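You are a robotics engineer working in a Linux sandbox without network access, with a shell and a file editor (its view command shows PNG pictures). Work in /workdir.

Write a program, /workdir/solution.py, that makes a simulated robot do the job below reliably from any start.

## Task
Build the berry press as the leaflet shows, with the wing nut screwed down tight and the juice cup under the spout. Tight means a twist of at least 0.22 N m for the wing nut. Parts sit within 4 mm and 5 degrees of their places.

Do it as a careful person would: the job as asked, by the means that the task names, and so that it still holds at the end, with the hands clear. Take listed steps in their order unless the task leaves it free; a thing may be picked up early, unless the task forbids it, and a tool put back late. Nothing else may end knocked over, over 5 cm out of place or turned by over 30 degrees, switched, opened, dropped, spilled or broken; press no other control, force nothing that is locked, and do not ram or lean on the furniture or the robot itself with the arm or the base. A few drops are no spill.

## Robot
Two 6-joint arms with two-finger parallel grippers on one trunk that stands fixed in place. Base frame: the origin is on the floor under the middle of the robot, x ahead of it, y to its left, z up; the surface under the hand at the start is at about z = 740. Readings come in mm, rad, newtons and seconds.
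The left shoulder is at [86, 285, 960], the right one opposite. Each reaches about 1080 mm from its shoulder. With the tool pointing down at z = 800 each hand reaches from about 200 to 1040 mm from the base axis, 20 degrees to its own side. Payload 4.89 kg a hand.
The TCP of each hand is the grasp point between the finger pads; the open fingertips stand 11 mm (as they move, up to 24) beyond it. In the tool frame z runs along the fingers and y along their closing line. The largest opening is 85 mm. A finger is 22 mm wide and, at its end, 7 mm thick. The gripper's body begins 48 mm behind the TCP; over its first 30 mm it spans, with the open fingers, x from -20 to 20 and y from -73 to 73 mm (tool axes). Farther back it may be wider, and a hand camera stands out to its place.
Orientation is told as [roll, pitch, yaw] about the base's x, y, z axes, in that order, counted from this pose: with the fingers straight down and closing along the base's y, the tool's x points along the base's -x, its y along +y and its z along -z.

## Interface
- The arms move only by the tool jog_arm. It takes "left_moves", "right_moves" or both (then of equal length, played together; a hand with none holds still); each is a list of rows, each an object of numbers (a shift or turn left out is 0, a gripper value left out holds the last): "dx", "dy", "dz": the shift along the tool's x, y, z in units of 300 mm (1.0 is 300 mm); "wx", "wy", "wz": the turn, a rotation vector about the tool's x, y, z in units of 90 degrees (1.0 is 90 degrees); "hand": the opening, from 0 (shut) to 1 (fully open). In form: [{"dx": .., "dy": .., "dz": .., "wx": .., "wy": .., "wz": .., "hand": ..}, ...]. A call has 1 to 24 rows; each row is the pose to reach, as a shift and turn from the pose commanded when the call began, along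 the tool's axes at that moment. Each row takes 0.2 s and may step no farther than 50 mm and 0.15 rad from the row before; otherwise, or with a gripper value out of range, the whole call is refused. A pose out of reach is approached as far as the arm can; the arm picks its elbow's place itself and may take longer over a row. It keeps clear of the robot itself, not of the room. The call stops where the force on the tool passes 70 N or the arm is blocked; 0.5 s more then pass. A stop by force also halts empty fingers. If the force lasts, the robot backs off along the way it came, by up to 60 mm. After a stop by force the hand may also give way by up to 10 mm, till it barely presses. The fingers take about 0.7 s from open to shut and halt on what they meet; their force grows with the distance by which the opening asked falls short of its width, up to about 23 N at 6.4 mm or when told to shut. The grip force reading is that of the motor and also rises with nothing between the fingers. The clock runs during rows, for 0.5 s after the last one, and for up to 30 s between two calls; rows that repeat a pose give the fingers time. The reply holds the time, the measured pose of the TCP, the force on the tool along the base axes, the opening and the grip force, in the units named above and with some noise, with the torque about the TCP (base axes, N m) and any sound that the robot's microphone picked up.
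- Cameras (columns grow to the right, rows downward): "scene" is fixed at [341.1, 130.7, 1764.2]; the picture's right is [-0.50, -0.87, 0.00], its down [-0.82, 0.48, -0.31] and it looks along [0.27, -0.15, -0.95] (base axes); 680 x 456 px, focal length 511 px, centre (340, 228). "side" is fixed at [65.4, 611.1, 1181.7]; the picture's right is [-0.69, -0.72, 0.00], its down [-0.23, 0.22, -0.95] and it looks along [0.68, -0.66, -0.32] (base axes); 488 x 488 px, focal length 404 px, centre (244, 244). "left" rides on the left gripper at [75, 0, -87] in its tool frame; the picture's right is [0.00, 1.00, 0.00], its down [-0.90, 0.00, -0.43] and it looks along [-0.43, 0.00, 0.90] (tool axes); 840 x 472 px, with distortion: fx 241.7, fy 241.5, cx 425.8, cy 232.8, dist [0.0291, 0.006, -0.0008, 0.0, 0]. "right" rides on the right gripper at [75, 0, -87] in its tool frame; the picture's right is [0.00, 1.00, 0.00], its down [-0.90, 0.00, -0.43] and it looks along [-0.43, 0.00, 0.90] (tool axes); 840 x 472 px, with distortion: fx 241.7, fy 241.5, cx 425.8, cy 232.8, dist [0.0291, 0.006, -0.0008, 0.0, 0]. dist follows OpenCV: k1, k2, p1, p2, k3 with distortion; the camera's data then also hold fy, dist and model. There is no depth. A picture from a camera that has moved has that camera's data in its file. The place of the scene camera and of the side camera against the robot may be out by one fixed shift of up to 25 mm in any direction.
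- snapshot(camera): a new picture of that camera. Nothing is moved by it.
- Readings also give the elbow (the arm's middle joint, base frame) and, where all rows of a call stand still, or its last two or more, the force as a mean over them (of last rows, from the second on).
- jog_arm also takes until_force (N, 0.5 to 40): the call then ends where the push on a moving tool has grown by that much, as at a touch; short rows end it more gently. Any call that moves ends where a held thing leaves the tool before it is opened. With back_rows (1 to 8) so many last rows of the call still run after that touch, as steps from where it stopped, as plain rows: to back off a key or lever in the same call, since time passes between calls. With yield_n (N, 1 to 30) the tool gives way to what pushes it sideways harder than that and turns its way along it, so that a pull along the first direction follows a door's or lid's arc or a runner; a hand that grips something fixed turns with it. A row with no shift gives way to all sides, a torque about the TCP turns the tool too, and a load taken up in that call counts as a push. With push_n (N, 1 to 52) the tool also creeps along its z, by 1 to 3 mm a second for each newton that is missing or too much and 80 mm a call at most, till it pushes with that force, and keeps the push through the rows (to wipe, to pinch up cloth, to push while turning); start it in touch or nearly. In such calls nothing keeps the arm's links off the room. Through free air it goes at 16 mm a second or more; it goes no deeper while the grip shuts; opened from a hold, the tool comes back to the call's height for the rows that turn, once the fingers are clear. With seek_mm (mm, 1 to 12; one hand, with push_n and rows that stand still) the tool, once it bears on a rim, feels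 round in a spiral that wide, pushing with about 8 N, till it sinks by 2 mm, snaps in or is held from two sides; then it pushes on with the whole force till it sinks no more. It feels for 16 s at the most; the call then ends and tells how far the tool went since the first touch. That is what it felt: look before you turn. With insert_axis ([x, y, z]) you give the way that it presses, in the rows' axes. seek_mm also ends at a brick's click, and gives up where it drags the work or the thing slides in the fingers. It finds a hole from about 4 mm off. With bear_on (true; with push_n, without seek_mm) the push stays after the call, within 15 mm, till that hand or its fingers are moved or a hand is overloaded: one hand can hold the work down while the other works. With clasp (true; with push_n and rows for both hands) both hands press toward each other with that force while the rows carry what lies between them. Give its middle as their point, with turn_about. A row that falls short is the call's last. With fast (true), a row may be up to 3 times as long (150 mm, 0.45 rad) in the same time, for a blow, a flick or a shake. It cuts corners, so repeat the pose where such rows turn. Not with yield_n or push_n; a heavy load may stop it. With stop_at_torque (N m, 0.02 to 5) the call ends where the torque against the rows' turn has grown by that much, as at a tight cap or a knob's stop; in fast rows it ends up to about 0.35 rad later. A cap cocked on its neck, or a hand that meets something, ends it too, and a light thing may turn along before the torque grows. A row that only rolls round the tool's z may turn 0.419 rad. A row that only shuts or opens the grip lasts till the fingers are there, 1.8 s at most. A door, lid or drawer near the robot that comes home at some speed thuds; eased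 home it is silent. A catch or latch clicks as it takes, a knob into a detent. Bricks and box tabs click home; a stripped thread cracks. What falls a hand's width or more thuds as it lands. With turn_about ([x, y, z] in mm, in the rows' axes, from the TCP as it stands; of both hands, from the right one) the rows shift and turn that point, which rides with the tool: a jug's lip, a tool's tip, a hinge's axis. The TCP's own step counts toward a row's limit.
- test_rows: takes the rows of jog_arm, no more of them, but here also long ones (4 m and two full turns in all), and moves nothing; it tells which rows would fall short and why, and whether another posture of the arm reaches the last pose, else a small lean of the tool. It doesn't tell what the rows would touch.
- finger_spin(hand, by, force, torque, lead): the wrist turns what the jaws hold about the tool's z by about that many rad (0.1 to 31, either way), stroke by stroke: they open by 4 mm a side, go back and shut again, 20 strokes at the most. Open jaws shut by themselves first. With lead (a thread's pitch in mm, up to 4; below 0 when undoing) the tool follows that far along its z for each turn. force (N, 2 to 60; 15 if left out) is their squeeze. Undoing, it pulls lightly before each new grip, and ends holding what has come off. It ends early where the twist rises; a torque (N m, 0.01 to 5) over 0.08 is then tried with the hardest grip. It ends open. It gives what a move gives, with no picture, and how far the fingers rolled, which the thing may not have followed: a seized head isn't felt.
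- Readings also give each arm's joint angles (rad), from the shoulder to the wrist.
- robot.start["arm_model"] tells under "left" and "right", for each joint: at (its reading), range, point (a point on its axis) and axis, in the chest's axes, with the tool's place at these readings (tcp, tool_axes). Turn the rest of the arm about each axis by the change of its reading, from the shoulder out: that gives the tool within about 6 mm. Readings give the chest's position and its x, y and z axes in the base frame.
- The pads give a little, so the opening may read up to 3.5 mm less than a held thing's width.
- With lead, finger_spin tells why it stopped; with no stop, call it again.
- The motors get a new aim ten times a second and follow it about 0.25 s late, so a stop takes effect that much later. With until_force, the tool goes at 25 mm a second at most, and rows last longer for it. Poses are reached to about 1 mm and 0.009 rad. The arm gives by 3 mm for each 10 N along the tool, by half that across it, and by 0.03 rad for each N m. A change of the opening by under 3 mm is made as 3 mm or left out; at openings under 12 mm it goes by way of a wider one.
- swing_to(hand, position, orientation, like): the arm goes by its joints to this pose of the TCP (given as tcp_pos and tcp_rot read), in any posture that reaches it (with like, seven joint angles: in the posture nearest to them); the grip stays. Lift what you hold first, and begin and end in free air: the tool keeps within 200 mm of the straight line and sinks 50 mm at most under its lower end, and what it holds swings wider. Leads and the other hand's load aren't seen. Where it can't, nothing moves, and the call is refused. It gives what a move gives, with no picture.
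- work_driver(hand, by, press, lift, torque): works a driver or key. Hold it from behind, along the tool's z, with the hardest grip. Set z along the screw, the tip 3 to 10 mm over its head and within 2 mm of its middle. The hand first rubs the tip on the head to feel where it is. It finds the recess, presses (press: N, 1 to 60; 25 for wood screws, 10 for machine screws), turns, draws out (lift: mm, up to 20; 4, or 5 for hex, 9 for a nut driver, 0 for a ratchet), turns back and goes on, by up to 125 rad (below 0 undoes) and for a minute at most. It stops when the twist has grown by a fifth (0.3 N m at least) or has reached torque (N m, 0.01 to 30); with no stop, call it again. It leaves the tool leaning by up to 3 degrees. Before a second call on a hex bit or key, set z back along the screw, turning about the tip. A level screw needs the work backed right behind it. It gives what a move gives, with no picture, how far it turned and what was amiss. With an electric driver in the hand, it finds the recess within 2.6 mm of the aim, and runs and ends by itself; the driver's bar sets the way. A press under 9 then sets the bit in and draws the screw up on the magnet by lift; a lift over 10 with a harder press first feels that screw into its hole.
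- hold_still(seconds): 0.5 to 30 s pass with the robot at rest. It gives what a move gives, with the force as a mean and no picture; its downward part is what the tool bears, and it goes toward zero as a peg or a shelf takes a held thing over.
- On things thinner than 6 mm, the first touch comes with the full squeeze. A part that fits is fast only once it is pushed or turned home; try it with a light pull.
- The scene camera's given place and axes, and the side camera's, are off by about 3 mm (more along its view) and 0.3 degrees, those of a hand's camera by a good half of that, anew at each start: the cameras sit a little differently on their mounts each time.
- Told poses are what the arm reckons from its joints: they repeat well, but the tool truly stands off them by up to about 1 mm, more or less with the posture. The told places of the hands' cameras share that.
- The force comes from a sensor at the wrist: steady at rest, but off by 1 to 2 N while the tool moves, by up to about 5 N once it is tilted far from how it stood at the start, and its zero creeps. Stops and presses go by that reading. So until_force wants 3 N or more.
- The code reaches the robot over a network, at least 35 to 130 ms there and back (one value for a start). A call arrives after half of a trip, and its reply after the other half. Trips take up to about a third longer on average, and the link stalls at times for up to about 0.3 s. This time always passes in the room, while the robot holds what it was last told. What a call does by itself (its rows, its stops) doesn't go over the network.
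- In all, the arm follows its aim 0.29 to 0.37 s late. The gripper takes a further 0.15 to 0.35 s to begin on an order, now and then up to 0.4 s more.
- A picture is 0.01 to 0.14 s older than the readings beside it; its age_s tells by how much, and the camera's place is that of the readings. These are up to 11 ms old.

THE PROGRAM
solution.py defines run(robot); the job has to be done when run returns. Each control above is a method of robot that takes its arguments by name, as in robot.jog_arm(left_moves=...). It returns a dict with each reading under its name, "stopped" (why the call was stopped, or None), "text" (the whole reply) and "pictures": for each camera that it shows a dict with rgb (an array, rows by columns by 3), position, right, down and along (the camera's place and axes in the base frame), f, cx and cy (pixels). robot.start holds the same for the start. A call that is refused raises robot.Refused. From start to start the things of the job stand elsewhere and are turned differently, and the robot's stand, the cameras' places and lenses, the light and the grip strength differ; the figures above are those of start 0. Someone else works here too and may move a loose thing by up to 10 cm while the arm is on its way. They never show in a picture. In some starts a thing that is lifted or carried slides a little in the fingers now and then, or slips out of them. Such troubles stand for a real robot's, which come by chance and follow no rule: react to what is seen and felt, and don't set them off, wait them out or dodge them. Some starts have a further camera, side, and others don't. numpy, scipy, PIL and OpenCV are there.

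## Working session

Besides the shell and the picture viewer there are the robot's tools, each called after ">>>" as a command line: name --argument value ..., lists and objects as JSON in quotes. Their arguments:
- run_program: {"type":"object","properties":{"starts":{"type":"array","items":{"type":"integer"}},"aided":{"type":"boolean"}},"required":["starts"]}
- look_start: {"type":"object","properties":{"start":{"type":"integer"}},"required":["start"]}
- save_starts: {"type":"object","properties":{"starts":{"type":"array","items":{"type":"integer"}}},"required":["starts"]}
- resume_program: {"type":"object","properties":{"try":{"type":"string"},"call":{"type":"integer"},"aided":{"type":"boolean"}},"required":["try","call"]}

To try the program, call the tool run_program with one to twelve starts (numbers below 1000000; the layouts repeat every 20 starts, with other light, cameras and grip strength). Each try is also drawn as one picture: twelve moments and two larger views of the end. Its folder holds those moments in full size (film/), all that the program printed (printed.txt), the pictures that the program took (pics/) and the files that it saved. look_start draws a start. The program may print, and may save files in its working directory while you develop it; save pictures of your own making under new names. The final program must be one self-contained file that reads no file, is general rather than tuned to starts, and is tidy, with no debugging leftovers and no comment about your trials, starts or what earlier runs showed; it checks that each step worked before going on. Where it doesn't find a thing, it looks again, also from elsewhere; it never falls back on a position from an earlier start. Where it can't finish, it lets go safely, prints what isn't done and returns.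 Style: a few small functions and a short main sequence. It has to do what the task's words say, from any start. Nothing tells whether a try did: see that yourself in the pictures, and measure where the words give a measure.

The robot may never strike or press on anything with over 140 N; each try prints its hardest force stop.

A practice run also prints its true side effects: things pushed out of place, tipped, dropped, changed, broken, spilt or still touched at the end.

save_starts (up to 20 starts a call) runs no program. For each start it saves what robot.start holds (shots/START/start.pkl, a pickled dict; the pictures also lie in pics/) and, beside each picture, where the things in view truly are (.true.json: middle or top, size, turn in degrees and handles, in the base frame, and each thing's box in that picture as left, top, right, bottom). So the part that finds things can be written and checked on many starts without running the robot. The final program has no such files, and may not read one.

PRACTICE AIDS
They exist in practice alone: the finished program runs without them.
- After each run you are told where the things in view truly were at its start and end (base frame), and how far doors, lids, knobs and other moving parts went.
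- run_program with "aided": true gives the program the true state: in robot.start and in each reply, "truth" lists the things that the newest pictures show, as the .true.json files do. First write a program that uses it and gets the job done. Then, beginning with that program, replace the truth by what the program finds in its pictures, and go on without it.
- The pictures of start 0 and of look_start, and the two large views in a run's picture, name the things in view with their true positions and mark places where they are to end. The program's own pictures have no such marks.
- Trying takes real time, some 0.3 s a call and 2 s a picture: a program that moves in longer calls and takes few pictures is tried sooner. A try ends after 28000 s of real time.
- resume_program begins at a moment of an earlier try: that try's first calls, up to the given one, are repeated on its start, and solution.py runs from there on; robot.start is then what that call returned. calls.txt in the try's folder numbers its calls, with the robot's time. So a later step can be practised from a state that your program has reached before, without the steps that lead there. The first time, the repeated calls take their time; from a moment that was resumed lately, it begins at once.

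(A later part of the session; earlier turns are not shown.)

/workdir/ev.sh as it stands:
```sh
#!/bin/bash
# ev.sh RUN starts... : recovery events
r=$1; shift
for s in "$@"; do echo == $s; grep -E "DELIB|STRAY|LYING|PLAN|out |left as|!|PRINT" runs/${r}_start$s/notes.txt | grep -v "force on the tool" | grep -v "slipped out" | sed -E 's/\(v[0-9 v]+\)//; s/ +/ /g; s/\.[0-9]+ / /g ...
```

>>> run_program --starts '[0,2,4,5,8,9,10,12,14,16,18,19]' --aided true

```text
start 0: the program ran to its end; ended at 1831 s after 833 calls; force stops 0; side effects: none; picture: runs/027_start0/film.png
truly, at the start (base frame, mm): press base middle [729.0, 88.0, 858.0], turned -89.0 degrees; stave middle [637.0, 408.0, 807.0], turned -90.0 degrees; stave middle [637.0, 362.0, 807.0], turned -90.0 degrees; stave middle [637.0, 317.0, 807.0], turned -90.0 degrees; stave middle [637.0, 272.0, 807.0], turned -90.0 degrees; stave middle [712.0, 408.0, 807.0], turned -90.0 degrees; stave middle [712.0, 362.0, 807.0], turned -90.0 degrees; stave middle [712.0, 317.0, 807.0], turned -90.0 degrees; stave middle [712.0, 272.0, 807.0], turned -90.0 degrees; stave middle [787.0, 408.0, 807.0], turned -90.0 degrees; stave middle [787.0, 362.0, 807.0], turned -90.0 degrees; stave middle [787.0, 317.0, 807.0], turned -90.0 degrees; stave middle [787.0, 272.0, 807.0], turned -90.0 degrees; hoop middle [784.0, -180.0, 761.0], turned -90.0 degrees; pressing board middle [647.0, -162.0, 769.0], turned -90.0 degrees; spacer block middle [599.0, -284.0, 766.0], turned -165.0 degrees
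truly, at the end (base frame, mm): press base middle [729.0, 88.0, 858.0], turned -89.0 degrees; stave middle [637.0, 407.0, 807.0], turned -90.0 degrees; stave middle [637.0, 362.0, 807.0], turned -90.0 degrees; stave middle [637.0, 317.0, 807.0], turned -90.0 degrees; stave middle [748.0, 287.0, 757.0], turned -81.0 degrees; stave middle [712.0, 407.0, 807.0], turned -90.0 degrees; stave middle [712.0, 362.0, 807.0], turned -90.0 degrees; stave middle [712.0, 317.0, 807.0], turned -90.0 degrees; stave middle [728.0, 181.0, 857.0], turned -90.0 degrees; stave middle [787.0, 407.0, 807.0], turned -90.0 degrees; stave middle [787.0, 362.0, 807.0], turned -90.0 degrees; stave middle [787.0, 317.0, 807.0], turned -90.0 degrees; stave middle [787.0, 272.0, 807.0], turned -90.0 degrees; hoop middle [784.0, -180.0, 761.0], turned -90.0 degrees; pressing board middle [728.0, 125.0, 841.0], turned -81.0 degrees; spacer block middle [730.0, 125.0, 900.0], turned -139.0 degrees
117 Trouble: the part slipped out of the fingers
145 Trouble: no hand can get at the fallen stave
196 Trouble: no hand can get at the fallen stave
244 Trouble: no hand can get at the fallen stave
288 GAVE UP
415 Trouble: dropped
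595 Trouble: the fallen spacer first had to be drawn into the open
734 Trouble: dropped
918 Trouble: the jaws closed to 85.2 mm instead of 71 mm
1100 Trouble: the jaws closed to 85.2 mm instead of 71 mm
1213 Trouble: the wing nut is no longer where it was seen
1266 Trouble: dropped
1452 Trouble: no cup is in sight
1633 Trouble: no cup is in sight
1818 Trouble: no cup is in sight
sim 1831.4 real 3869

start 2: the program ran to its end; ended at 1160 s after 578 calls; force stops 0; side effects: none; picture: runs/027_start2/film.png
truly, at the start (base frame, mm): press base middle [775.0, 77.0, 858.0], turned -80.0 degrees; stave middle [701.0, 408.0, 807.0], turned -90.0 degrees; stave middle [701.0, 363.0, 807.0], turned -90.0 degrees; stave middle [701.0, 318.0, 807.0], turned -90.0 degrees; stave middle [702.0, 273.0, 807.0], turned -90.0 degrees; stave middle [776.0, 408.0, 807.0], turned -90.0 degrees; stave middle [776.0, 363.0, 807.0], turned -90.0 degrees; stave middle [776.0, 318.0, 807.0], turned -90.0 degrees; stave middle [777.0, 273.0, 807.0], turned -90.0 degrees; stave middle [851.0, 408.0, 807.0], turned -90.0 degrees; stave middle [851.0, 363.0, 807.0], turned -90.0 degrees; stave middle [851.0, 318.0, 807.0], turned -90.0 degrees; stave middle [852.0, 273.0, 807.0], turned -90.0 degrees; hoop middle [834.0, -180.0, 761.0], turned -90.0 degrees; pressing board middle [697.0, -162.0, 769.0], turned -90.0 degrees; spacer block middle [810.0, -369.0, 754.0], turned 110.0 degrees
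truly, at the end (base frame, mm): press base middle [775.0, 77.0, 858.0], turned -80.0 degrees; stave middle [701.0, 408.0, 807.0], turned -90.0 degrees; stave middle [701.0, 363.0, 807.0], turned -90.0 degrees; stave middle [701.0, 318.0, 807.0], turned -90.0 degrees; stave middle [758.0, 168.0, 857.0], turned -80.0 degrees; stave middle [776.0, 408.0, 807.0], turned -90.0 degrees; stave middle [776.0, 363.0, 807.0], turned -90.0 degrees; stave middle [776.0, 318.0, 807.0], turned -90.0 degrees; stave middle [787.0, 166.0, 857.0], turned -111.0 degrees; stave middle [851.0, 408.0, 807.0], turned -90.0 degrees; stave middle [851.0, 363.0, 807.0], turned -90.0 degrees; stave middle [851.0, 318.0, 807.0], turned -90.0 degrees; stave middle [852.0, 273.0, 807.0], turned -90.0 degrees; hoop middle [834.0, -180.0, 761.0], turned -90.0 degrees; pressing board middle [767.0, 114.0, 841.0], turned -68.0 degrees; spacer block middle [767.0, 114.0, 900.0], turned -148.0 degrees
118 Trouble: the part slipped out of the fingers
238 Trouble: the part slipped out of the fingers
472 Trouble: dropped
651 Trouble: the fallen spacer first had to be drawn into the open
802 Trouble: dropped
896 Trouble: dropped
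1083 Trouble: the cup had fallen over
sim 1160.2 real 2521

start 4: the program ran to its end; ended at 1211 s after 639 calls; force stops 0; side effects: none; picture: runs/027_start4/film.png
truly, at the start (base frame, mm): press base middle [766.0, 57.0, 858.0], turned -89.0 degrees; stave middle [687.0, 408.0, 807.0], turned -90.0 degrees; stave middle [687.0, 362.0, 807.0], turned -90.0 degrees; stave middle [687.0, 317.0, 807.0], turned -90.0 degrees; stave middle [687.0, 272.0, 807.0], turned -90.0 degrees; stave middle [762.0, 408.0, 807.0], turned -90.0 degrees; stave middle [762.0, 362.0, 807.0], turned -90.0 degrees; stave middle [762.0, 317.0, 807.0], turned -90.0 degrees; stave middle [762.0, 272.0, 807.0], turned -90.0 degrees; stave middle [837.0, 408.0, 807.0], turned -90.0 degrees; stave middle [837.0, 362.0, 807.0], turned -90.0 degrees; stave middle [837.0, 317.0, 807.0], turned -90.0 degrees; stave middle [837.0, 272.0, 807.0], turned -90.0 degrees; hoop middle [834.0, -180.0, 761.0], turned -90.0 degrees; pressing board middle [639.0, -171.0, 769.0], turned 21.0 degrees; spacer block middle [877.0, -302.0, 766.0], turned -90.0 degrees
truly, at the end (base frame, mm): press base middle [766.0, 57.0, 858.0], turned -89.0 degrees; stave middle [687.0, 407.0, 807.0], turned -90.0 degrees; stave middle [687.0, 362.0, 807.0], turned -90.0 degrees; stave middle [687.0, 317.0, 807.0], turned -90.0 degrees; stave middle [765.0, 150.0, 857.0], turned -90.0 degrees; stave middle [762.0, 407.0, 807.0], turned -90.0 degrees; stave middle [762.0, 362.0, 807.0], turned -90.0 degrees; stave middle [762.0, 317.0, 807.0], turned -90.0 degrees; stave middle [792.0, 143.0, 857.0], turned -119.0 degrees; stave middle [837.0, 407.0, 807.0], turned -90.0 degrees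; stave middle [837.0, 362.0, 807.0], turned -90.0 degrees; stave middle [837.0, 317.0, 807.0], turned -90.0 degrees; stave middle [837.0, 272.0, 807.0], turned -90.0 degrees; hoop middle [839.0, -182.0, 761.0], turned -90.0 degrees; pressing board middle [766.0, 94.0, 841.0], turned 22.0 degrees; spacer block middle [766.0, 93.0, 928.0], turned -137.0 degrees
114 Trouble: the part slipped out of the fingers
238 Trouble: the part slipped out of the fingers
470 Trouble: dropped
614 Trouble: dropped
746 Trouble: the wing nut is no longer where it was seen
778 Trouble: the wing nut is no longer where it was seen
813 Trouble: the wing nut is no longer where it was seen
863 Trouble: dropped
1050 Trouble: the cup had fallen over
1106 Trouble: the cup met something on its way in
1182 Trouble: the cup met something on its way in
sim 1211.2 real 2764

start 5: the program ran to its end; ended at 812 s after 424 calls; force stops 0; side effects: none; picture: runs/027_start5/film.png
truly, at the start (base frame, mm): press base middle [597.0, 54.0, 858.0], turned -89.0 degrees; stave middle [549.0, 407.0, 807.0], turned -88.0 degrees; stave middle [551.0, 362.0, 807.0], turned -88.0 degrees; stave middle [552.0, 317.0, 807.0], turned -88.0 degrees; stave middle [554.0, 273.0, 807.0], turned -88.0 degrees; stave middle [624.0, 410.0, 807.0], turned -88.0 degrees; stave middle [625.0, 365.0, 807.0], turned -88.0 degrees; stave middle [627.0, 320.0, 807.0], turned -88.0 degrees; stave middle [629.0, 275.0, 807.0], turned -88.0 degrees; stave middle [699.0, 413.0, 807.0], turned -88.0 degrees; stave middle [700.0, 368.0, 807.0], turned -88.0 degrees; stave middle [702.0, 323.0, 807.0], turned -88.0 degrees; stave middle [703.0, 278.0, 807.0], turned -88.0 degrees; hoop middle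 [684.0, -180.0, 761.0], turned -90.0 degrees; pressing board middle [547.0, -162.0, 769.0], turned -90.0 degrees; spacer block middle [597.0, -375.0, 754.0], turned -109.0 degrees
truly, at the end (base frame, mm): press base middle [597.0, 54.0, 858.0], turned -89.0 degrees; stave middle [549.0, 407.0, 807.0], turned -88.0 degrees; stave middle [551.0, 362.0, 807.0], turned -88.0 degrees; stave middle [552.0, 317.0, 807.0], turned -88.0 degrees; stave middle [596.0, 147.0, 857.0], turned -89.0 degrees; stave middle [624.0, 410.0, 807.0], turned -88.0 degrees; stave middle [625.0, 365.0, 807.0], turned -88.0 degrees; stave middle [627.0, 320.0, 807.0], turned -88.0 degrees; stave middle [624.0, 140.0, 857.0], turned -119.0 degrees; stave middle [699.0, 413.0, 807.0], turned -88.0 degrees; stave middle [700.0, 368.0, 807.0], turned -88.0 degrees; stave middle [702.0, 323.0, 807.0], turned -88.0 degrees; stave middle [703.0, 278.0, 807.0], turned -88.0 degrees; hoop middle [684.0, -180.0, 761.0], turned -90.0 degrees; pressing board middle [597.0, 91.0, 841.0], turned -76.0 degrees; spacer block middle [595.0, 91.0, 900.0], turned -105.0 degrees
118 Trouble: the part slipped out of the fingers
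242 Trouble: the part slipped out of the fingers
490 Trouble: dropped
637 Trouble: dropped
732 Trouble: the right arm did not get where it was sent: stopped in row 16 (right hand): the arm was blocked (hand on something outside); the commanded pose is now the measured one
sim 811.9 real 1720

start 8: the program ran to its end; ended at 680 s after 364 calls; force stops 0; side effects: none; picture: runs/027_start8/film.png
truly, at the start (base frame, mm): press base middle [717.0, 79.0, 858.0], turned -77.0 degrees; stave middle [639.0, 409.0, 807.0], turned -88.0 degrees; stave middle [641.0, 364.0, 807.0], turned -88.0 degrees; stave middle [642.0, 319.0, 807.0], turned -88.0 degrees; stave middle [643.0, 274.0, 807.0], turned -88.0 degrees; stave middle [714.0, 411.0, 807.0], turned -88.0 degrees; stave middle [716.0, 366.0, 807.0], turned -88.0 degrees; stave middle [717.0, 321.0, 807.0], turned -88.0 degrees; stave middle [718.0, 276.0, 807.0], turned -88.0 degrees; stave middle [789.0, 413.0, 807.0], turned -88.0 degrees; stave middle [791.0, 368.0, 807.0], turned -88.0 degrees; stave middle [792.0, 324.0, 807.0], turned -88.0 degrees; stave middle [793.0, 279.0, 807.0], turned -88.0 degrees; hoop middle [784.0, -180.0, 761.0], turned -90.0 degrees; pressing board middle [647.0, -162.0, 769.0], turned -90.0 degrees; spacer block middle [764.0, -390.0, 754.0], turned -17.0 degrees
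truly, at the end (base frame, mm): press base middle [717.0, 79.0, 858.0], turned -77.0 degrees; stave middle [639.0, 409.0, 807.0], turned -88.0 degrees; stave middle [641.0, 364.0, 807.0], turned -88.0 degrees; stave middle [642.0, 319.0, 807.0], turned -88.0 degrees; stave middle [696.0, 170.0, 857.0], turned -78.0 degrees; stave middle [714.0, 411.0, 807.0], turned -88.0 degrees; stave middle [716.0, 366.0, 807.0], turned -88.0 degrees; stave middle [717.0, 321.0, 807.0], turned -88.0 degrees; stave middle [725.0, 169.0, 857.0], turned -107.0 degrees; stave middle [789.0, 413.0, 807.0], turned -88.0 degrees; stave middle [791.0, 368.0, 807.0], turned -88.0 degrees; stave middle [792.0, 324.0, 807.0], turned -88.0 degrees; stave middle [793.0, 279.0, 807.0], turned -88.0 degrees; hoop middle [784.0, -180.0, 761.0], turned -90.0 degrees; pressing board middle [708.0, 115.0, 841.0], turned -81.0 degrees; spacer block middle [708.0, 115.0, 872.0], turned 1.0 degrees
119 Trouble: the part slipped out of the fingers
381 Trouble: the part slipped out of the fingers
523 Trouble: dropped
619 Trouble: dropped
sim 679.7 real 1485

start 9: the program ran to its end; ended at 1335 s after 661 calls; force stops 0; side effects: none; picture: runs/027_start9/film.png
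truly, at the start (base frame, mm): press base middle [784.0, 122.0, 858.0], turned -97.0 degrees; stave middle [737.0, 458.0, 807.0], turned -90.0 degrees; stave middle [737.0, 413.0, 807.0], turned -90.0 degrees; stave middle [737.0, 368.0, 807.0], turned -90.0 degrees; stave middle [737.0, 323.0, 807.0], turned -90.0 degrees; stave middle [812.0, 458.0, 807.0], turned -90.0 degrees; stave middle [812.0, 413.0, 807.0], turned -90.0 degrees; stave middle [812.0, 368.0, 807.0], turned -90.0 degrees; stave middle [812.0, 323.0, 807.0], turned -90.0 degrees; stave middle [887.0, 458.0, 807.0], turned -90.0 degrees; stave middle [887.0, 413.0, 807.0], turned -90.0 degrees; stave middle [887.0, 368.0, 807.0], turned -90.0 degrees; stave middle [887.0, 323.0, 807.0], turned -90.0 degrees; hoop middle [884.0, -130.0, 761.0], turned -90.0 degrees; pressing board middle [747.0, -112.0, 769.0], turned -90.0 degrees; spacer block middle [907.0, -324.0, 754.0], turned 152.0 degrees
truly, at the end (base frame, mm): press base middle [783.0, 122.0, 858.0], turned -97.0 degrees; stave middle [737.0, 458.0, 807.0], turned -90.0 degrees; stave middle [737.0, 413.0, 807.0], turned -90.0 degrees; stave middle [737.0, 368.0, 807.0], turned -90.0 degrees; stave middle [795.0, 215.0, 857.0], turned 83.0 degrees; stave middle [812.0, 458.0, 807.0], turned -90.0 degrees; stave middle [812.0, 413.0, 807.0], turned -90.0 degrees; stave middle [812.0, 368.0, 807.0], turned -90.0 degrees; stave middle [822.0, 204.0, 857.0], turned -127.0 degrees; stave middle [887.0, 458.0, 807.0], turned -90.0 degrees; stave middle [887.0, 413.0, 807.0], turned -90.0 degrees; stave middle [887.0, 368.0, 807.0], turned -90.0 degrees; stave middle [887.0, 323.0, 807.0], turned -90.0 degrees; hoop middle [884.0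, -130.0, 761.0], turned -90.0 degrees; pressing board middle [788.0, 158.0, 841.0], turned -82.0 degrees; spacer block middle [787.0, 158.0, 872.0], turned -123.0 degrees
120 Trouble: the part slipped out of the fingers
190 Trouble: the fallen stave first had to be drawn into the open
423 Trouble: the part slipped out of the fingers
622 Trouble: dropped
828 Trouble: the spacer had fallen over
960 Trouble: the wing nut is no longer where it was seen
1014 Trouble: dropped
1110 Trouble: dropped
1279 Trouble: the fallen cup first had to be drawn into the open
sim 1335.3 real 3018

start 10: the program ran to its end; ended at 1115 s after 562 calls; force stops 0; side effects: none; picture: runs/027_start10/film.png
truly, at the start (base frame, mm): press base middle [606.0, 114.0, 858.0], turned -81.0 degrees; stave middle [547.0, 464.0, 807.0], turned -92.0 degrees; stave middle [546.0, 419.0, 807.0], turned -92.0 degrees; stave middle [544.0, 374.0, 807.0], turned -92.0 degrees; stave middle [543.0, 329.0, 807.0], turned -92.0 degrees; stave middle [622.0, 462.0, 807.0], turned -92.0 degrees; stave middle [621.0, 417.0, 807.0], turned -92.0 degrees; stave middle [619.0, 372.0, 807.0], turned -92.0 degrees; stave middle [618.0, 327.0, 807.0], turned -92.0 degrees; stave middle [697.0, 459.0, 807.0], turned -92.0 degrees; stave middle [696.0, 414.0, 807.0], turned -92.0 degrees; stave middle [694.0, 369.0, 807.0], turned -92.0 degrees; stave middle [693.0, 324.0, 807.0], turned -92.0 degrees; hoop middle [711.0, -123.0, 761.0], turned -173.0 degrees; pressing board middle [547.0, -112.0, 769.0], turned -90.0 degrees; spacer block middle [754.0, -248.0, 766.0], turned 141.0 degrees
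truly, at the end (base frame, mm): press base middle [606.0, 114.0, 858.0], turned -81.0 degrees; stave middle [547.0, 464.0, 807.0], turned -92.0 degrees; stave middle [546.0, 419.0, 807.0], turned -92.0 degrees; stave middle [544.0, 374.0, 807.0], turned -92.0 degrees; stave middle [591.0, 206.0, 857.0], turned 99.0 degrees; stave middle [622.0, 462.0, 807.0], turned -92.0 degrees; stave middle [621.0, 417.0, 807.0], turned -92.0 degrees; stave middle [619.0, 372.0, 807.0], turned -92.0 degrees; stave middle [655.0, 199.0, 750.0], turned -131.0 degrees; stave middle [697.0, 459.0, 807.0], turned -92.0 degrees; stave middle [696.0, 414.0, 807.0], turned -92.0 degrees; stave middle [694.0, 369.0, 807.0], turned -92.0 degrees; stave middle [619.0, 203.0, 857.0], turned -111.0 degrees; hoop middle [713.0, -124.0, 761.0], turned -173.0 degrees; pressing board middle [599.0, 151.0, 841.0], turned -75.0 degrees; spacer block middle [599.0, 150.0, 928.0], turned 120.0 degrees
114 Trouble: the part slipped out of the fingers
177 Trouble: the fallen stave first had to be drawn into the open
296 Trouble: the part slipped out of the fingers
323 Trouble: the fallen stave is not in sight
376 Trouble: the fallen stave is not in sight
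429 Trouble: no hand can get at the fallen stave
486 GAVE UP
608 Trouble: dropped
749 Trouble: dropped
844 Trouble: dropped
1037 Trouble: the cup had fallen over
sim 1115.1 real 2521

start 12: the program ran to its end; ended at 2532 s after 1128 calls; force stops 0; side effects: none; picture: runs/027_start12/film.png
truly, at the start (base frame, mm): press base middle [860.0, 70.0, 858.0], turned -77.0 degrees; stave middle [782.0, 409.0, 807.0], turned -89.0 degrees; stave middle [783.0, 364.0, 807.0], turned -89.0 degrees; stave middle [784.0, 319.0, 807.0], turned -89.0 degrees; stave middle [786.0, 274.0, 807.0], turned -89.0 degrees; stave middle [857.0, 411.0, 807.0], turned -89.0 degrees; stave middle [858.0, 366.0, 807.0], turned -89.0 degrees; stave middle [859.0, 321.0, 807.0], turned -89.0 degrees; stave middle [861.0, 276.0, 807.0], turned -89.0 degrees; stave middle [932.0, 413.0, 807.0], turned -89.0 degrees; stave middle [933.0, 368.0, 807.0], turned -89.0 degrees; stave middle [934.0, 323.0, 807.0], turned -89.0 degrees; stave middle [935.0, 278.0, 807.0], turned -89.0 degrees; hoop middle [934.0, -180.0, 761.0], turned -90.0 degrees; pressing board middle [797.0, -162.0, 769.0], turned -90.0 degrees; spacer block middle [977.0, -302.0, 766.0], turned -90.0 degrees
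truly, at the end (base frame, mm): press base middle [860.0, 70.0, 858.0], turned -77.0 degrees; stave middle [782.0, 409.0, 807.0], turned -89.0 degrees; stave middle [783.0, 364.0, 807.0], turned -89.0 degrees; stave middle [784.0, 319.0, 807.0], turned -89.0 degrees; stave middle [839.0, 162.0, 857.0], turned -77.0 degrees; stave middle [857.0, 411.0, 807.0], turned -89.0 degrees; stave middle [858.0, 366.0, 807.0], turned -89.0 degrees; stave middle [859.0, 321.0, 807.0], turned -89.0 degrees; stave middle [900.0, 177.0, 749.0], turned -122.0 degrees; stave middle [932.0, 413.0, 807.0], turned -89.0 degrees; stave middle [933.0, 368.0, 807.0], turned -89.0 degrees; stave middle [934.0, 323.0, 807.0], turned -89.0 degrees; stave middle [868.0, 160.0, 857.0], turned -108.0 degrees; hoop middle [935.0, -180.0, 761.0], turned -90.0 degrees; pressing board middle [851.0, 107.0, 841.0], turned -71.0 degrees; spacer block middle [851.0, 107.0, 872.0], turned -58.0 degrees
122 Trouble: the part slipped out of the fingers
248 Trouble: the part slipped out of the fingers
281 Trouble: no hand can get at the fallen stave
337 Trouble: no hand can get at the fallen stave
392 Trouble: no hand can get at the fallen stave
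436 GAVE UP
568 Trouble: dropped
752 Trouble: the fingers met something beside the fallen spacer
933 Trouble: the fingers met something beside the fallen spacer
1123 Trouble: the fallen spacer first had to be drawn into the open
1375 Trouble: no washer is in sight
1566 Trouble: no washer is in sight
1757 Trouble: no washer is in sight
1809 Trouble: dropped
1852 Trouble: the wing nut is no longer where it was seen
1882 Trouble: the wing nut is no longer where it was seen
1911 Trouble: the wing nut is no longer where it was seen
1961 Trouble: dropped
2144 Trouble: the fallen cup first had to be drawn into the open
2331 Trouble: the cup had fallen over
2517 Trouble: the cup had fallen over
sim 2531.9 real 5271

start 14: the program ran to its end; ended at 1266 s after 636 calls; force stops 0; side effects: none; picture: runs/027_start14/film.png
truly, at the start (base frame, mm): press base middle [639.0, 53.0, 858.0], turned -89.0 degrees; stave middle [587.0, 408.0, 807.0], turned -90.0 degrees; stave middle [587.0, 362.0, 807.0], turned -90.0 degrees; stave middle [587.0, 317.0, 807.0], turned -90.0 degrees; stave middle [587.0, 272.0, 807.0], turned -90.0 degrees; stave middle [662.0, 408.0, 807.0], turned -90.0 degrees; stave middle [662.0, 362.0, 807.0], turned -90.0 degrees; stave middle [662.0, 317.0, 807.0], turned -90.0 degrees; stave middle [662.0, 272.0, 807.0], turned -90.0 degrees; stave middle [737.0, 408.0, 807.0], turned -90.0 degrees; stave middle [737.0, 362.0, 807.0], turned -90.0 degrees; stave middle [737.0, 317.0, 807.0], turned -90.0 degrees; stave middle [737.0, 272.0, 807.0], turned -90.0 degrees; hoop middle [758.0, -172.0, 761.0], turned 85.0 degrees; pressing board middle [597.0, -162.0, 769.0], turned -90.0 degrees; spacer block middle [806.0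, -330.0, 766.0], turned -179.0 degrees
truly, at the end (base frame, mm): press base middle [638.0, 55.0, 858.0], turned -90.0 degrees; stave middle [587.0, 407.0, 807.0], turned -90.0 degrees; stave middle [587.0, 362.0, 807.0], turned -90.0 degrees; stave middle [587.0, 317.0, 807.0], turned -90.0 degrees; stave middle [637.0, 149.0, 857.0], turned -90.0 degrees; stave middle [662.0, 407.0, 807.0], turned -90.0 degrees; stave middle [662.0, 362.0, 807.0], turned -90.0 degrees; stave middle [662.0, 317.0, 807.0], turned -90.0 degrees; stave middle [665.0, 142.0, 857.0], turned -119.0 degrees; stave middle [737.0, 407.0, 807.0], turned -90.0 degrees; stave middle [737.0, 362.0, 807.0], turned -90.0 degrees; stave middle [737.0, 317.0, 807.0], turned -90.0 degrees; stave middle [737.0, 272.0, 807.0], turned -90.0 degrees; hoop middle [758.0, -172.0, 761.0], turned 85.0 degrees; pressing board middle [637.0, 93.0, 841.0], turned -79.0 degrees; spacer block middle [637.0, 93.0, 928.0], turned -64.0 degrees
117 Trouble: the part slipped out of the fingers
245 Trouble: the part slipped out of the fingers
457 Trouble: dropped
538 Trouble: the part slipped out of the fingers
574 Trouble: the part slipped out of the fingers
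666 Trouble: dropped
712 Trouble: the jaws closed to 41.3 mm instead of 25 mm
756 Trouble: the jaws closed to 41.6 mm instead of 25 mm
801 Trouble: the jaws closed to 40.9 mm instead of 25 mm
850 Trouble: dropped
1021 Trouble: the fallen cup first had to be drawn into the open
1206 Trouble: the cup had fallen over
sim 1265.5 real 2817

start 16: the program ran to its end; ended at 927 s after 502 calls; force stops 0; side effects: none; picture: runs/027_start16/film.png
truly, at the start (base frame, mm): press base middle [648.0, 128.0, 858.0], turned -87.0 degrees; stave middle [537.0, 458.0, 807.0], turned -90.0 degrees; stave middle [537.0, 413.0, 807.0], turned -90.0 degrees; stave middle [537.0, 368.0, 807.0], turned -90.0 degrees; stave middle [537.0, 323.0, 807.0], turned -90.0 degrees; stave middle [612.0, 458.0, 807.0], turned -90.0 degrees; stave middle [612.0, 413.0, 807.0], turned -90.0 degrees; stave middle [612.0, 368.0, 807.0], turned -90.0 degrees; stave middle [612.0, 323.0, 807.0], turned -90.0 degrees; stave middle [687.0, 458.0, 807.0], turned -90.0 degrees; stave middle [687.0, 413.0, 807.0], turned -90.0 degrees; stave middle [687.0, 368.0, 807.0], turned -90.0 degrees; stave middle [687.0, 323.0, 807.0], turned -90.0 degrees; hoop middle [703.0, -124.0, 761.0], turned 12.0 degrees; pressing board middle [547.0, -112.0, 769.0], turned -90.0 degrees; spacer block middle [701.0, -349.0, 754.0], turned -48.0 degrees
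truly, at the end (base frame, mm): press base middle [648.0, 128.0, 858.0], turned -87.0 degrees; stave middle [537.0, 457.0, 807.0], turned -90.0 degrees; stave middle [537.0, 412.0, 807.0], turned -90.0 degrees; stave middle [537.0, 367.0, 807.0], turned -90.0 degrees; stave middle [644.0, 221.0, 857.0], turned -87.0 degrees; stave middle [612.0, 457.0, 807.0], turned -90.0 degrees; stave middle [612.0, 412.0, 807.0], turned -90.0 degrees; stave middle [612.0, 367.0, 807.0], turned -90.0 degrees; stave middle [714.0, 229.0, 745.0], turned -116.0 degrees; stave middle [687.0, 457.0, 807.0], turned -90.0 degrees; stave middle [687.0, 412.0, 807.0], turned -90.0 degrees; stave middle [687.0, 367.0, 807.0], turned -90.0 degrees; stave middle [672.0, 215.0, 857.0], turned -117.0 degrees; hoop middle [659.0, -172.0, 761.0], turned 12.0 degrees; pressing board middle [647.0, 165.0, 841.0], turned -76.0 degrees; spacer block middle [647.0, 166.0, 900.0], turned -1.0 degrees
114 Trouble: the part slipped out of the fingers
236 Trouble: the part slipped out of the fingers
305 Trouble: the fallen stave first had to be drawn into the open
333 Trouble: no hand can get at the fallen stave
430 Trouble: the fallen stave first had to be drawn into the open
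452 GAVE UP
573 Trouble: dropped
714 Trouble: dropped
810 Trouble: dropped
840 Trouble: the cup is no longer where it was seen
867 Trouble: the cup has moved
sim 927.1 real 1978

start 18: the program ran to its end; ended at 2222 s after 1018 calls; force stops 0; side effects: none; picture: runs/027_start18/film.png
truly, at the start (base frame, mm): press base middle [671.0, 194.0, 858.0], turned -87.0 degrees; stave middle [587.0, 508.0, 807.0], turned -90.0 degrees; stave middle [587.0, 463.0, 807.0], turned -90.0 degrees; stave middle [587.0, 418.0, 807.0], turned -90.0 degrees; stave middle [587.0, 373.0, 807.0], turned -90.0 degrees; stave middle [662.0, 508.0, 807.0], turned -90.0 degrees; stave middle [662.0, 463.0, 807.0], turned -90.0 degrees; stave middle [662.0, 418.0, 807.0], turned -90.0 degrees; stave middle [662.0, 373.0, 807.0], turned -90.0 degrees; stave middle [737.0, 508.0, 807.0], turned -90.0 degrees; stave middle [737.0, 463.0, 807.0], turned -90.0 degrees; stave middle [737.0, 418.0, 807.0], turned -90.0 degrees; stave middle [737.0, 373.0, 807.0], turned -90.0 degrees; hoop middle [734.0, -80.0, 761.0], turned -90.0 degrees; pressing board middle [597.0, -62.0, 769.0], turned -90.0 degrees; spacer block middle [800.0, -191.0, 766.0], turned -156.0 degrees
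truly, at the end (base frame, mm): press base middle [671.0, 194.0, 858.0], turned -87.0 degrees; stave middle [587.0, 507.0, 807.0], turned -90.0 degrees; stave middle [587.0, 462.0, 807.0], turned -90.0 degrees; stave middle [587.0, 417.0, 807.0], turned -90.0 degrees; stave middle [666.0, 287.0, 857.0], turned -87.0 degrees; stave middle [662.0, 507.0, 807.0], turned -90.0 degrees; stave middle [662.0, 462.0, 807.0], turned -90.0 degrees; stave middle [662.0, 417.0, 807.0], turned -90.0 degrees; stave middle [694.0, 281.0, 857.0], turned -118.0 degrees; stave middle [737.0, 508.0, 807.0], turned -90.0 degrees; stave middle [737.0, 463.0, 807.0], turned -90.0 degrees; stave middle [737.0, 418.0, 807.0], turned -90.0 degrees; stave middle [737.0, 373.0, 807.0], turned -90.0 degrees; hoop middle [735.0, -78.0, 761.0], turned -90.0 degrees; pressing board middle [669.0, 232.0, 841.0], turned -74.0 degrees; spacer block middle [668.0, 232.0, 872.0], turned -132.0 degrees
116 Trouble: the part slipped out of the fingers
186 Trouble: the fallen stave first had to be drawn into the open
526 Trouble: the spacer is no longer where it was seen
574 Trouble: dropped
760 Trouble: the fingers met something beside the fallen spacer
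959 Trouble: the spacer had fallen over
1203 Trouble: no washer is in sight
1393 Trouble: no washer is in sight
1578 Trouble: no washer is in sight
1635 Trouble: dropped
1814 Trouble: the fallen wing nut first had to be drawn into the open
1995 Trouble: the fallen wing nut first had to be drawn into the open
2115 Trouble: the wing nut is no longer where it was seen
2164 Trouble: dropped
sim 2222.1 real 4648

start 19: the program ran to its end; ended at 1299 s after 675 calls; force stops 0; side effects: none; picture: runs/027_start19/film.png
truly, at the start (base frame, mm): press base middle [812.0, 158.0, 858.0], turned -92.0 degrees; stave middle [766.0, 508.0, 807.0], turned -90.0 degrees; stave middle [766.0, 463.0, 807.0], turned -90.0 degrees; stave middle [766.0, 418.0, 807.0], turned -90.0 degrees; stave middle [766.0, 373.0, 807.0], turned -90.0 degrees; stave middle [841.0, 509.0, 807.0], turned -90.0 degrees; stave middle [841.0, 464.0, 807.0], turned -90.0 degrees; stave middle [841.0, 419.0, 807.0], turned -90.0 degrees; stave middle [841.0, 374.0, 807.0], turned -90.0 degrees; stave middle [916.0, 509.0, 807.0], turned -90.0 degrees; stave middle [916.0, 464.0, 807.0], turned -90.0 degrees; stave middle [916.0, 419.0, 807.0], turned -90.0 degrees; stave middle [916.0, 374.0, 807.0], turned -90.0 degrees; hoop middle [884.0, -80.0, 761.0], turned -90.0 degrees; pressing board middle [747.0, -62.0, 769.0], turned -90.0 degrees; spacer block middle [761.0, -283.0, 754.0], turned -96.0 degrees
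truly, at the end (base frame, mm): press base middle [812.0, 158.0, 858.0], turned -92.0 degrees; stave middle [766.0, 508.0, 807.0], turned -90.0 degrees; stave middle [766.0, 463.0, 807.0], turned -90.0 degrees; stave middle [766.0, 418.0, 807.0], turned -90.0 degrees; stave middle [816.0, 251.0, 857.0], turned -92.0 degrees; stave middle [841.0, 509.0, 807.0], turned -90.0 degrees; stave middle [841.0, 464.0, 807.0], turned -90.0 degrees; stave middle [841.0, 419.0, 807.0], turned -90.0 degrees; stave middle [843.0, 243.0, 857.0], turned 57.0 degrees; stave middle [916.0, 509.0, 807.0], turned -90.0 degrees; stave middle [916.0, 464.0, 807.0], turned -90.0 degrees; stave middle [916.0, 419.0, 807.0], turned -90.0 degrees; stave middle [916.0, 374.0, 807.0], turned -90.0 degrees; hoop middle [884.0, -80.0, 761.0], turned -90.0 degrees; pressing board middle [813.0, 196.0, 841.0], turned -81.0 degrees; spacer block middle [812.0, 196.0, 872.0], turned -87.0 degrees
116 Trouble: the part slipped out of the fingers
232 Trouble: the part slipped out of the fingers
410 Trouble: the spacer is no longer where it was seen
502 Trouble: dropped
613 Trouble: the spacer is no longer where it was seen
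822 Trouble: the spacer had fallen over
976 Trouble: dropped
1022 Trouble: the wing nut is no longer where it was seen
1056 Trouble: the wing nut is no longer where it was seen
1097 Trouble: the wing nut has moved
1146 Trouble: dropped
1209 Trouble: the cup met something on its way in
sim 1299.0 real 2847
```

```bash
cd /workdir; ./ev.sh 027 0 10 12 16 9 18 | cut -c1-150
```

```text
== 0
 67 116 DELIBERATE DROP [727.2, 203.4, 959.6]
 69 120 ! left [757.9, 356.1, 1059.4] F [0.1, -0.2, 0.0] w 85 heard: thud
 90 144 STRAY <747 287 755 az-1 el0 roll-0> 0 TRUE [748.0, 287.0, 757.0] t90 y-80.0
 90 144 PLAN forced drag
 90 144 PRINT Trouble: no hand can get at the fallen stave
 112 195 STRAY <747 286 755 az-1 el0 roll4> 0 TRUE [748.0, 287.0, 757.0] t90 y-80.0
 112 195 PLAN none
 112 195 PRINT Trouble: no hand can get at the fallen stave
 134 243 STRAY <746 287 756 az-1 el0 roll180> 0 TRUE [748.0, 287.0, 757.0] t90 y-80.0
 134 243 PRINT Trouble: no hand can get at the fallen stave
 148 287 PRINT GAVE UP
 214 411 DELIBERATE DROP [594 -287 781 y-0 t1.053,0.254]
 216 415 PRINT Trouble: dropped
 282 574 LYING spacer <603 -308 775 az-1 el-0 roll-4> 0 TRUE [730.0, 125.0, 900.0] t0 y-138.0
 282 574 PLAN forced drag
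 282 574 PLAN drag right [600 -297 824 y0 t0.000,0.000] [0.0, 80.0, 0.0]
 288 595 PRINT Trouble: the fallen spacer first had to be drawn into the open
 362 731 DELIBERATE DROP [653 -81 782 y-1 t1.005,0.418]
 364 734 PRINT Trouble: dropped
 428 897 LYING wing nut <630 -72 753 az-1 el0 roll3> 0 
 428 897 PLAN right w 71 c19 [631 -86 770 y1 t0.524,0.035] -> <647 -161 766 az0 el90 roll0> [662 -170 780 y-0 t0.524,0.907]
 435 914 ! right [630.9, -86.4, 770.4] F [1.2, -0.6, -0.4] w 47 stopped in row 1 (right hand): the held thing left the tool; the comma
 437 917 PRINT Trouble: the jaws closed to 85 mm instead of 71 mm
 501 1078 LYING wing nut <641 -66 754 az-1 el-0 roll4> 0 
 501 1078 PLAN right w 71 c19 [644 -81 771 y1 t0.539,0.071] -> <647 -161 766 az0 el90 roll0> [662 -170 780 y-0 t0.524,0.907]
 510 1100 PRINT Trouble: the jaws closed to 85 mm instead of 71 mm
 566 1212 PRINT Trouble: the wing nut is no longer where it was seen
 592 1261 DELIBERATE DROP [751 -165 783 y1 t-1.202,0.267]
 595 1265 PRINT Trouble: dropped
 672 1451 PRINT Trouble: no cup is in sight
 749 1632 PRINT Trouble: no cup is in sight
 827 1817 PRINT Trouble: no cup is in sight
== 10
 68 114 DELIBERATE DROP [585.5, 227.7, 960.4]
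 91 141 STRAY <638 218 828 az-0 el0 roll-25> 0 TRUE [637.0, 218.0, 828.0] t90 y-130.0
 91 141 PLAN forced drag
 91 141 PLAN drag left [672 190 862 y-0 t0.000,0.000] [20.78, -12.0, 0.0]
 96 177 PRINT Trouble: the fallen stave first had to be drawn into the open
 119 204 STRAY <639 218 828 az2 el3 roll-146> 0 TRUE [639.0, 218.0, 827.0] t94 y-140.0
 119 204 PLAN left w 22 c12 [627 246 846 y-0 t-0.732,0.015] -> <508 30 795 az0 el90 roll0> [519 13 823 y-1 t0.907,0.524]
 126 239 out [0.0, 0.0, 4.0]
 133 257 left as <508 30 740 az-2 el89 roll-73>
 156 295 DELIBERATE DROP [620.3, 290.2, 947.9]
 179 322 PRINT Trouble: the fallen stave is not in sight
 201 376 PRINT Trouble: the fallen stave is not in sight
 223 428 STRAY <654 197 750 az-0 el3 roll-180> 0 TRUE [655.0, 199.0, 750.0] t90 y-129.0
 223 428 PLAN none
 223 428 PRINT Trouble: no hand can get at the fallen stave
 240 486 PRINT GAVE UP
 306 604 DELIBERATE DROP [634 -81 782 y-1 t0.888,0.333]
 308 607 PRINT Trouble: dropped
 382 745 DELIBERATE DROP [485 -77 782 y-0 t0.535,0.785]
 384 749 PRINT Trouble: dropped
 434 840 DELIBERATE DROP [523 -101 782 y-2 t1.225,0.079]
 436 844 PRINT Trouble: dropped
 498 991 LYING cup <532 -142 779 az-1 el-1 roll-9> 0 
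 498 991 PLAN left w 53 c2 [532 -154 788 y-1 t0.775,-0.043] -> <508 30 761 az0 el90 roll0> [500 34 773 y-0 t-0.419,-0.726]
 508 1016 out [0.0, 0.0, 4.0]
 517 1037 left as <509 29 743 az1 el90 roll58>
 517 1037 PRINT Trouble: the cup had fallen over
== 12
 68 122 DELIBERATE DROP [834.1, 182.9, 959.2]
 94 155 STRAY <831 183 856 az0 el89 roll-133> 0 TRUE [833.0, 183.0, 857.0] t0 y-78.0
 94 155 PLAN left w 10 c0 [829 182 913 y0 t0.043,-0.203] -> <760 -13 795 az0 el90 roll0> [758 -12 851 y-0 t-0.105,-0.181]
 100 185 out [0.09, -0.04, 30.0]
 108 203 left as <760 -12 740 az-1 el89 roll-57>
 135 248 DELIBERATE DROP [858.0, 210.8, 960.7]
 161 280 STRAY <898 177 751 az2 el3 roll-180> 0 TRUE [900.0, 177.0, 749.0] t87 y-122.0
 161 280 PLAN forced drag
 161 280 PRINT Trouble: no hand can get at the fallen stave
 185 336 STRAY <898 175 747 az-1 el0 roll0> 0 TRUE [900.0, 177.0, 749.0] t87 y-122.0
 185 336 PLAN none
 185 336 PRINT Trouble: no hand can get at the fallen stave
 211 392 STRAY <898 176 748 az-1 el2 roll-1> 0 TRUE [900.0, 177.0, 749.0] t87 y-122.0
 211 392 PRINT Trouble: no hand can get at the fallen stave
 225 435 PRINT GAVE UP
 295 564 DELIBERATE DROP [807 -183 785 y-0 t-1.098,0.444]
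 297 568 PRINT Trouble: dropped
 361 733 LYING spacer <820 -164 775 az-2 el-0 roll-4> 0 TRUE [851.0, 107.0, 872.0] t0 y-57.0
 361 733 PLAN right w 47 c1 [815 -175 782 y-2 t0.963,-0.418] -> <761 -13 754 az0 el90 roll0> [755 -16 765 y0 t0.262,-0.453]
 369 752 PRINT Trouble: the fingers met something beside the fallen spacer
 436 913 LYING spacer <820 -164 776 az-2 el-0 roll-4> 0 TRUE [851.0, 107.0, 872.0] t0 y-57.0
 436 913 PLAN right w 47 c1 [816 -175 782 y-2 t0.970,-0.409] -> <761 -13 754 az0 el90 roll0> [755 -16 765 y0 t0.262,-0.453]
 444 932 PRINT Trouble: the fingers met something beside the fallen spacer
 509 1104 LYING spacer <820 -164 775 az-2 el-0 roll-3> 0 TRUE [851.0, 107.0, 872.0] t0 y-57.0
 509 1104 PLAN drag right [825 -154 824 y0 t0.000,0.000] [-40.0, 69.28, 0.0]
 515 1123 PRINT Trouble: the fallen spacer first had to be drawn into the open
 625 1375 PRINT Trouble: no washer is in sight
 704 1566 PRINT Trouble: no washer is in sight
 783 1757 PRINT Trouble: no washer is in sight
 809 1805 DELIBERATE DROP [839 -154 783 y-2 t1.368,-0.067]
 811 1809 PRINT Trouble: dropped
 833 1851 PRINT Trouble: the wing nut is no longer where it was seen
 850 1881 PRINT Trouble: the wing nut is no longer where it was seen
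 867 1910 PRINT Trouble: the wing nut is no longer where it was seen
 892 1956 DELIBERATE DROP [839 -103 784 y-1 t1.066,0.604]
 894 1960 PRINT Trouble: dropped
 956 2117 LYING cup <829 -44 769 az1 el-3 roll8> 0 
 956 2117 PLAN forced drag
 956 2117 PLAN drag left [829 -27 819 y-0 t0.000,0.000] [-77.27, 20.71, 0.0]
 964 2143 PRINT Trouble: the fallen cup first had to be drawn into the open
1027 2297 LYING cup <806 -40 768 az1 el-2 roll12> 0 
1027 2297 PLAN right w 53 c3 [805 -36 780 y1 t-0.049,-0.133] -> <762 -13 765 az1 el0 roll180> [762 -9 778 y1 t-0.000,-0.000]
1033 2312 out [0.0, 0.0, 4.0]
1043 2331 left as <762 -34 768 az1 el-0 roll180>
1043 2331 PRINT Trouble: the cup had fallen over
1106 2483 LYING cup <755 -11 767 az1 el-1 roll3> 0 
1106 2483 PLAN left w 53 c3 [756 -7 780 y-1 t-0.028,0.059] -> <763 -13 765 az1 el0 roll0> [763 -9 778 y-1 t-0.000,-0.000]
1112 2498 out [0.0, 0.0, 4.0]
1122 2517 left as <763 -34 767 az1 el-0 roll-0>
1122 2517 PRINT Trouble: the cup had fallen over
== 16
 68 114 ! left [639.3, 243.0, 959.4] F [-0.2, -0.7, 0.1] w 22 heard: thud
 68 114 DELIBERATE DROP [639.3, 243.0, 959.4]
 91 141 STRAY <588 250 795 az0 el89 roll-123> 0 TRUE [587.0, 251.0, 795.0] t0 y-75.0
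 91 141 PLAN left w 10 c0 [588 250 857 y0 t-0.007,0.006] -> <558 46 795 az0 el90 roll0> [558 46 856 y-0 t0.000,0.000]
 97 176 out [0.09, 0.12, 30.0]
 105 195 left as <558 46 740 az-0 el89 roll-64>
 131 236 DELIBERATE DROP [669.1, 238.2, 960.6]
 154 263 STRAY <706 247 744 az2 el2 roll-180> 0 TRUE [705.0, 249.0, 745.0] t90 y56.0
 154 263 PLAN forced drag
 154 263 PLAN drag left [743 222 773 y0 t-0.200,0.346] [-23.18, 6.21, 0.0]
 161 305 PRINT Trouble: the fallen stave first had to be drawn into the open
 184 333 STRAY <682 252 744 az2 el3 roll0> 0 TRUE [682.0, 255.0, 745.0] t90 y-2.0
 184 333 PLAN none
 184 333 PRINT Trouble: no hand can get at the fallen stave
 206 388 STRAY <683 253 743 az2 el2 roll-180> 0 TRUE [682.0, 255.0, 745.0] t90 y-2.0
 206 388 PLAN none
 206 388 PLAN drag left [720 228 772 y0 t-0.200,0.346] [33.94, -33.94, 0.0]
 213 429 PRINT Trouble: the fallen stave first had to be drawn into the open
 228 452 PRINT GAVE UP
 295 569 DELIBERATE DROP [567 -140 781 y1 t-0.953,0.032]
 297 573 PRINT Trouble: dropped
 373 710 DELIBERATE DROP [534 -77 781 y-0 t0.523,0.785]
 375 713 PRINT Trouble: dropped
 425 805 DELIBERATE DROP [659 -53 781 y-2 t1.036,0.671]
 428 809 PRINT Trouble: dropped
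 446 839 PRINT Trouble: the cup is no longer where it was seen
 464 867 PRINT Trouble: the cup has moved
== 9
 71 120 DELIBERATE DROP [797.9, 235.4, 959.8]
 73 124 ! left [819.6, 388.4, 1059.7] F [-0.2, 0.1, 0.1] w 85 heard: thud, thud
 94 147 STRAY <611 322 746 az0 el0 roll180> 0 TRUE [613.0, 323.0, 745.0] t90 y172.0
 94 147 PLAN forced drag
 94 147 PLAN drag right [568 316 776 y1 t0.000,0.000] [20.71, -77.27, 0.0]
 101 190 PRINT Trouble: the fallen stave first had to be drawn into the open
 126 225 STRAY <611 323 746 az0 el1 roll180> 0 TRUE [613.0, 323.0, 745.0] t90 y-176.0
 126 225 PLAN left w 22 c19 [625 325 771 y0 t-0.075,0.486] -> <698 38 795 az0 el90 roll0> [677 50 809 y-0 t-0.524,-0.907]
 133 258 out [0.0, 0.0, 4.0]
 142 281 ! left [640.6, 73.1, 832.7] F [1.0, 1.5, 0.3] w 37 heard: thud
 142 281 left as <699 38 738 az2 el89 roll-11>
 169 320 STRAY <656 63 745 az2 el0 roll178> 0 TRUE [655.0, 64.0, 745.0] t90 y-30.0
 169 320 PLAN left w 22 c15 [606 92 767 y-0 t-0.230,-0.456] -> <698 38 795 az0 el90 roll0> [687 19 852 y-2 t0.907,-0.524]
 176 359 out [0.0, 0.0, 4.0]
 185 381 left as <699 37 739 az3 el89 roll-112>
 210 422 DELIBERATE DROP [801.7, 250.8, 960.3]
 233 450 STRAY <811 323 807 az0 el89 roll-111> 0 TRUE [812.0, 323.0, 807.0] t0 y-90.0
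 314 619 DELIBERATE DROP [758 -290 783 y0 t-1.227,-0.028]
 316 622 PRINT Trouble: dropped
 380 788 LYING spacer <764 -269 775 az1 el1 roll-2> 0 TRUE [787.0, 158.0, 872.0] t0 y-123.0
 380 788 PLAN right w 47 c1 [764 -257 782 y1 t-1.027,-0.037] -> <699 38 754 az0 el90 roll0> [693 34 765 y0 t0.262,-0.453]
 387 806 out [0.0, 0.0, 4.0]
 395 827 left as <699 38 740 az-3 el90 roll23>
 395 827 PRINT Trouble: the spacer had fallen over
 474 960 PRINT Trouble: the wing nut is no longer where it was seen
 500 1010 DELIBERATE DROP [753 -94 784 y-0 t0.840,0.901]
 502 1014 PRINT Trouble: dropped
 554 1107 DELIBERATE DROP [735 -109 782 y-1 t1.073,0.597]
 556 1110 PRINT Trouble: dropped
 619 1260 LYING cup <750 -146 781 az-1 el-1 roll-17> 0 
 619 1260 PLAN forced drag
 619 1260 PLAN drag right [741 -132 831 y0 t0.000,0.000] [-40.0, 69.28, 0.0]
 626 1278 PRINT Trouble: the fallen cup first had to be drawn into the open
== 18
 68 116 DELIBERATE DROP [642.1, 303.8, 960.5]
 91 144 STRAY <518 353 744 az-0 el1 roll-0> 0 TRUE [518.0, 354.0, 745.0] t90 y51.0
 91 144 PLAN forced drag
 91 144 PLAN drag left [484 381 772 y0 t0.000,0.000] [-0.0, -80.0, 0.0]
 98 186 PRINT Trouble: the fallen stave first had to be drawn into the open
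 121 214 STRAY <520 279 744 az-0 el0 roll-1> 0 TRUE [519.0, 280.0, 745.0] t90 y-77.0
 121 214 PLAN left w 22 c15 [484 308 766 y-0 t-0.348,-0.409] -> <579 112 795 az0 el90 roll0> [598 101 840 y-0 t0.524,0.907]
 130 250 out [0.0, 0.0, 4.0]
 138 270 left as <578 112 739 az0 el89 roll147>
 165 308 STRAY <528 142 745 az-0 el0 roll1> 0 TRUE [527.0, 143.0, 745.0] t90 y150.0
 165 308 PLAN left w 22 c15 [488 165 767 y-0 t-0.246,-0.471] -> <579 112 795 az0 el90 roll0> [598 101 840 y-0 t0.524,0.907]
 172 346 out [0.0, 0.0, 4.0]
 181 367 left as <578 112 739 az-0 el89 roll172>
 275 526 PRINT Trouble: the spacer is no longer where it was seen
 299 570 DELIBERATE DROP [663 -14 782 y-1 t0.993,0.445]
 301 573 PRINT Trouble: dropped
 365 734 LYING spacer <648 32 764 az-1 el-1 roll-2> 0 TRUE [668.0, 232.0, 872.0] t0 y-131.0
 365 734 PLAN left w 47 c1 [650 21 770 y-1 t1.053,0.161] -> <597 -61 766 az0 el90 roll0> [591 -58 777 y-0 t-0.262,-0.453]
 375 759 PRINT Trouble: the fingers met something beside the fallen spacer
 439 916 LYING spacer <648 32 763 az-1 el-1 roll-5> 0 TRUE [668.0, 232.0, 872.0] t0 y-131.0
 439 916 PLAN left w 47 c1 [650 21 771 y-1 t0.952,0.170] -> <597 -61 766 az0 el90 roll0> [590 -57 777 y-0 t-0.314,-0.544]
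 447 938 out [0.0, 0.0, 4.0]
 457 959 left as <597 -61 752 az-1 el89 roll-114>
 457 959 PRINT Trouble: the spacer had fallen over
 567 1203 PRINT Trouble: no washer is in sight
 646 1393 PRINT Trouble: no washer is in sight
 725 1578 PRINT Trouble: no washer is in sight
 752 1629 DELIBERATE DROP [608 -50 787 y1 t-1.104,-0.078]
 755 1634 PRINT Trouble: dropped
 819 1790 LYING wing nut <642 17 753 az2 el1 roll2> 0 
 819 1790 PLAN forced drag
 819 1790 PLAN drag left [636 27 791 y-0 t0.000,0.000] [-56.57, 56.57, 0.0]
 827 1814 PRINT Trouble: the fallen wing nut first had to be drawn into the open
 891 1969 LYING wing nut <643 17 753 az2 el3 roll5> 0 
 891 1969 PLAN drag left [637 27 791 y-0 t0.000,0.000] [-56.57, 56.57, 0.0]
 899 1995 PRINT Trouble: the fallen wing nut first had to be drawn into the open
 958 2115 PRINT Trouble: the wing nut is no longer where it was seen
 982 2160 DELIBERATE DROP [687 -179 782 y1 t-1.224,-0.139]
 984 2164 PRINT Trouble: dropped
```

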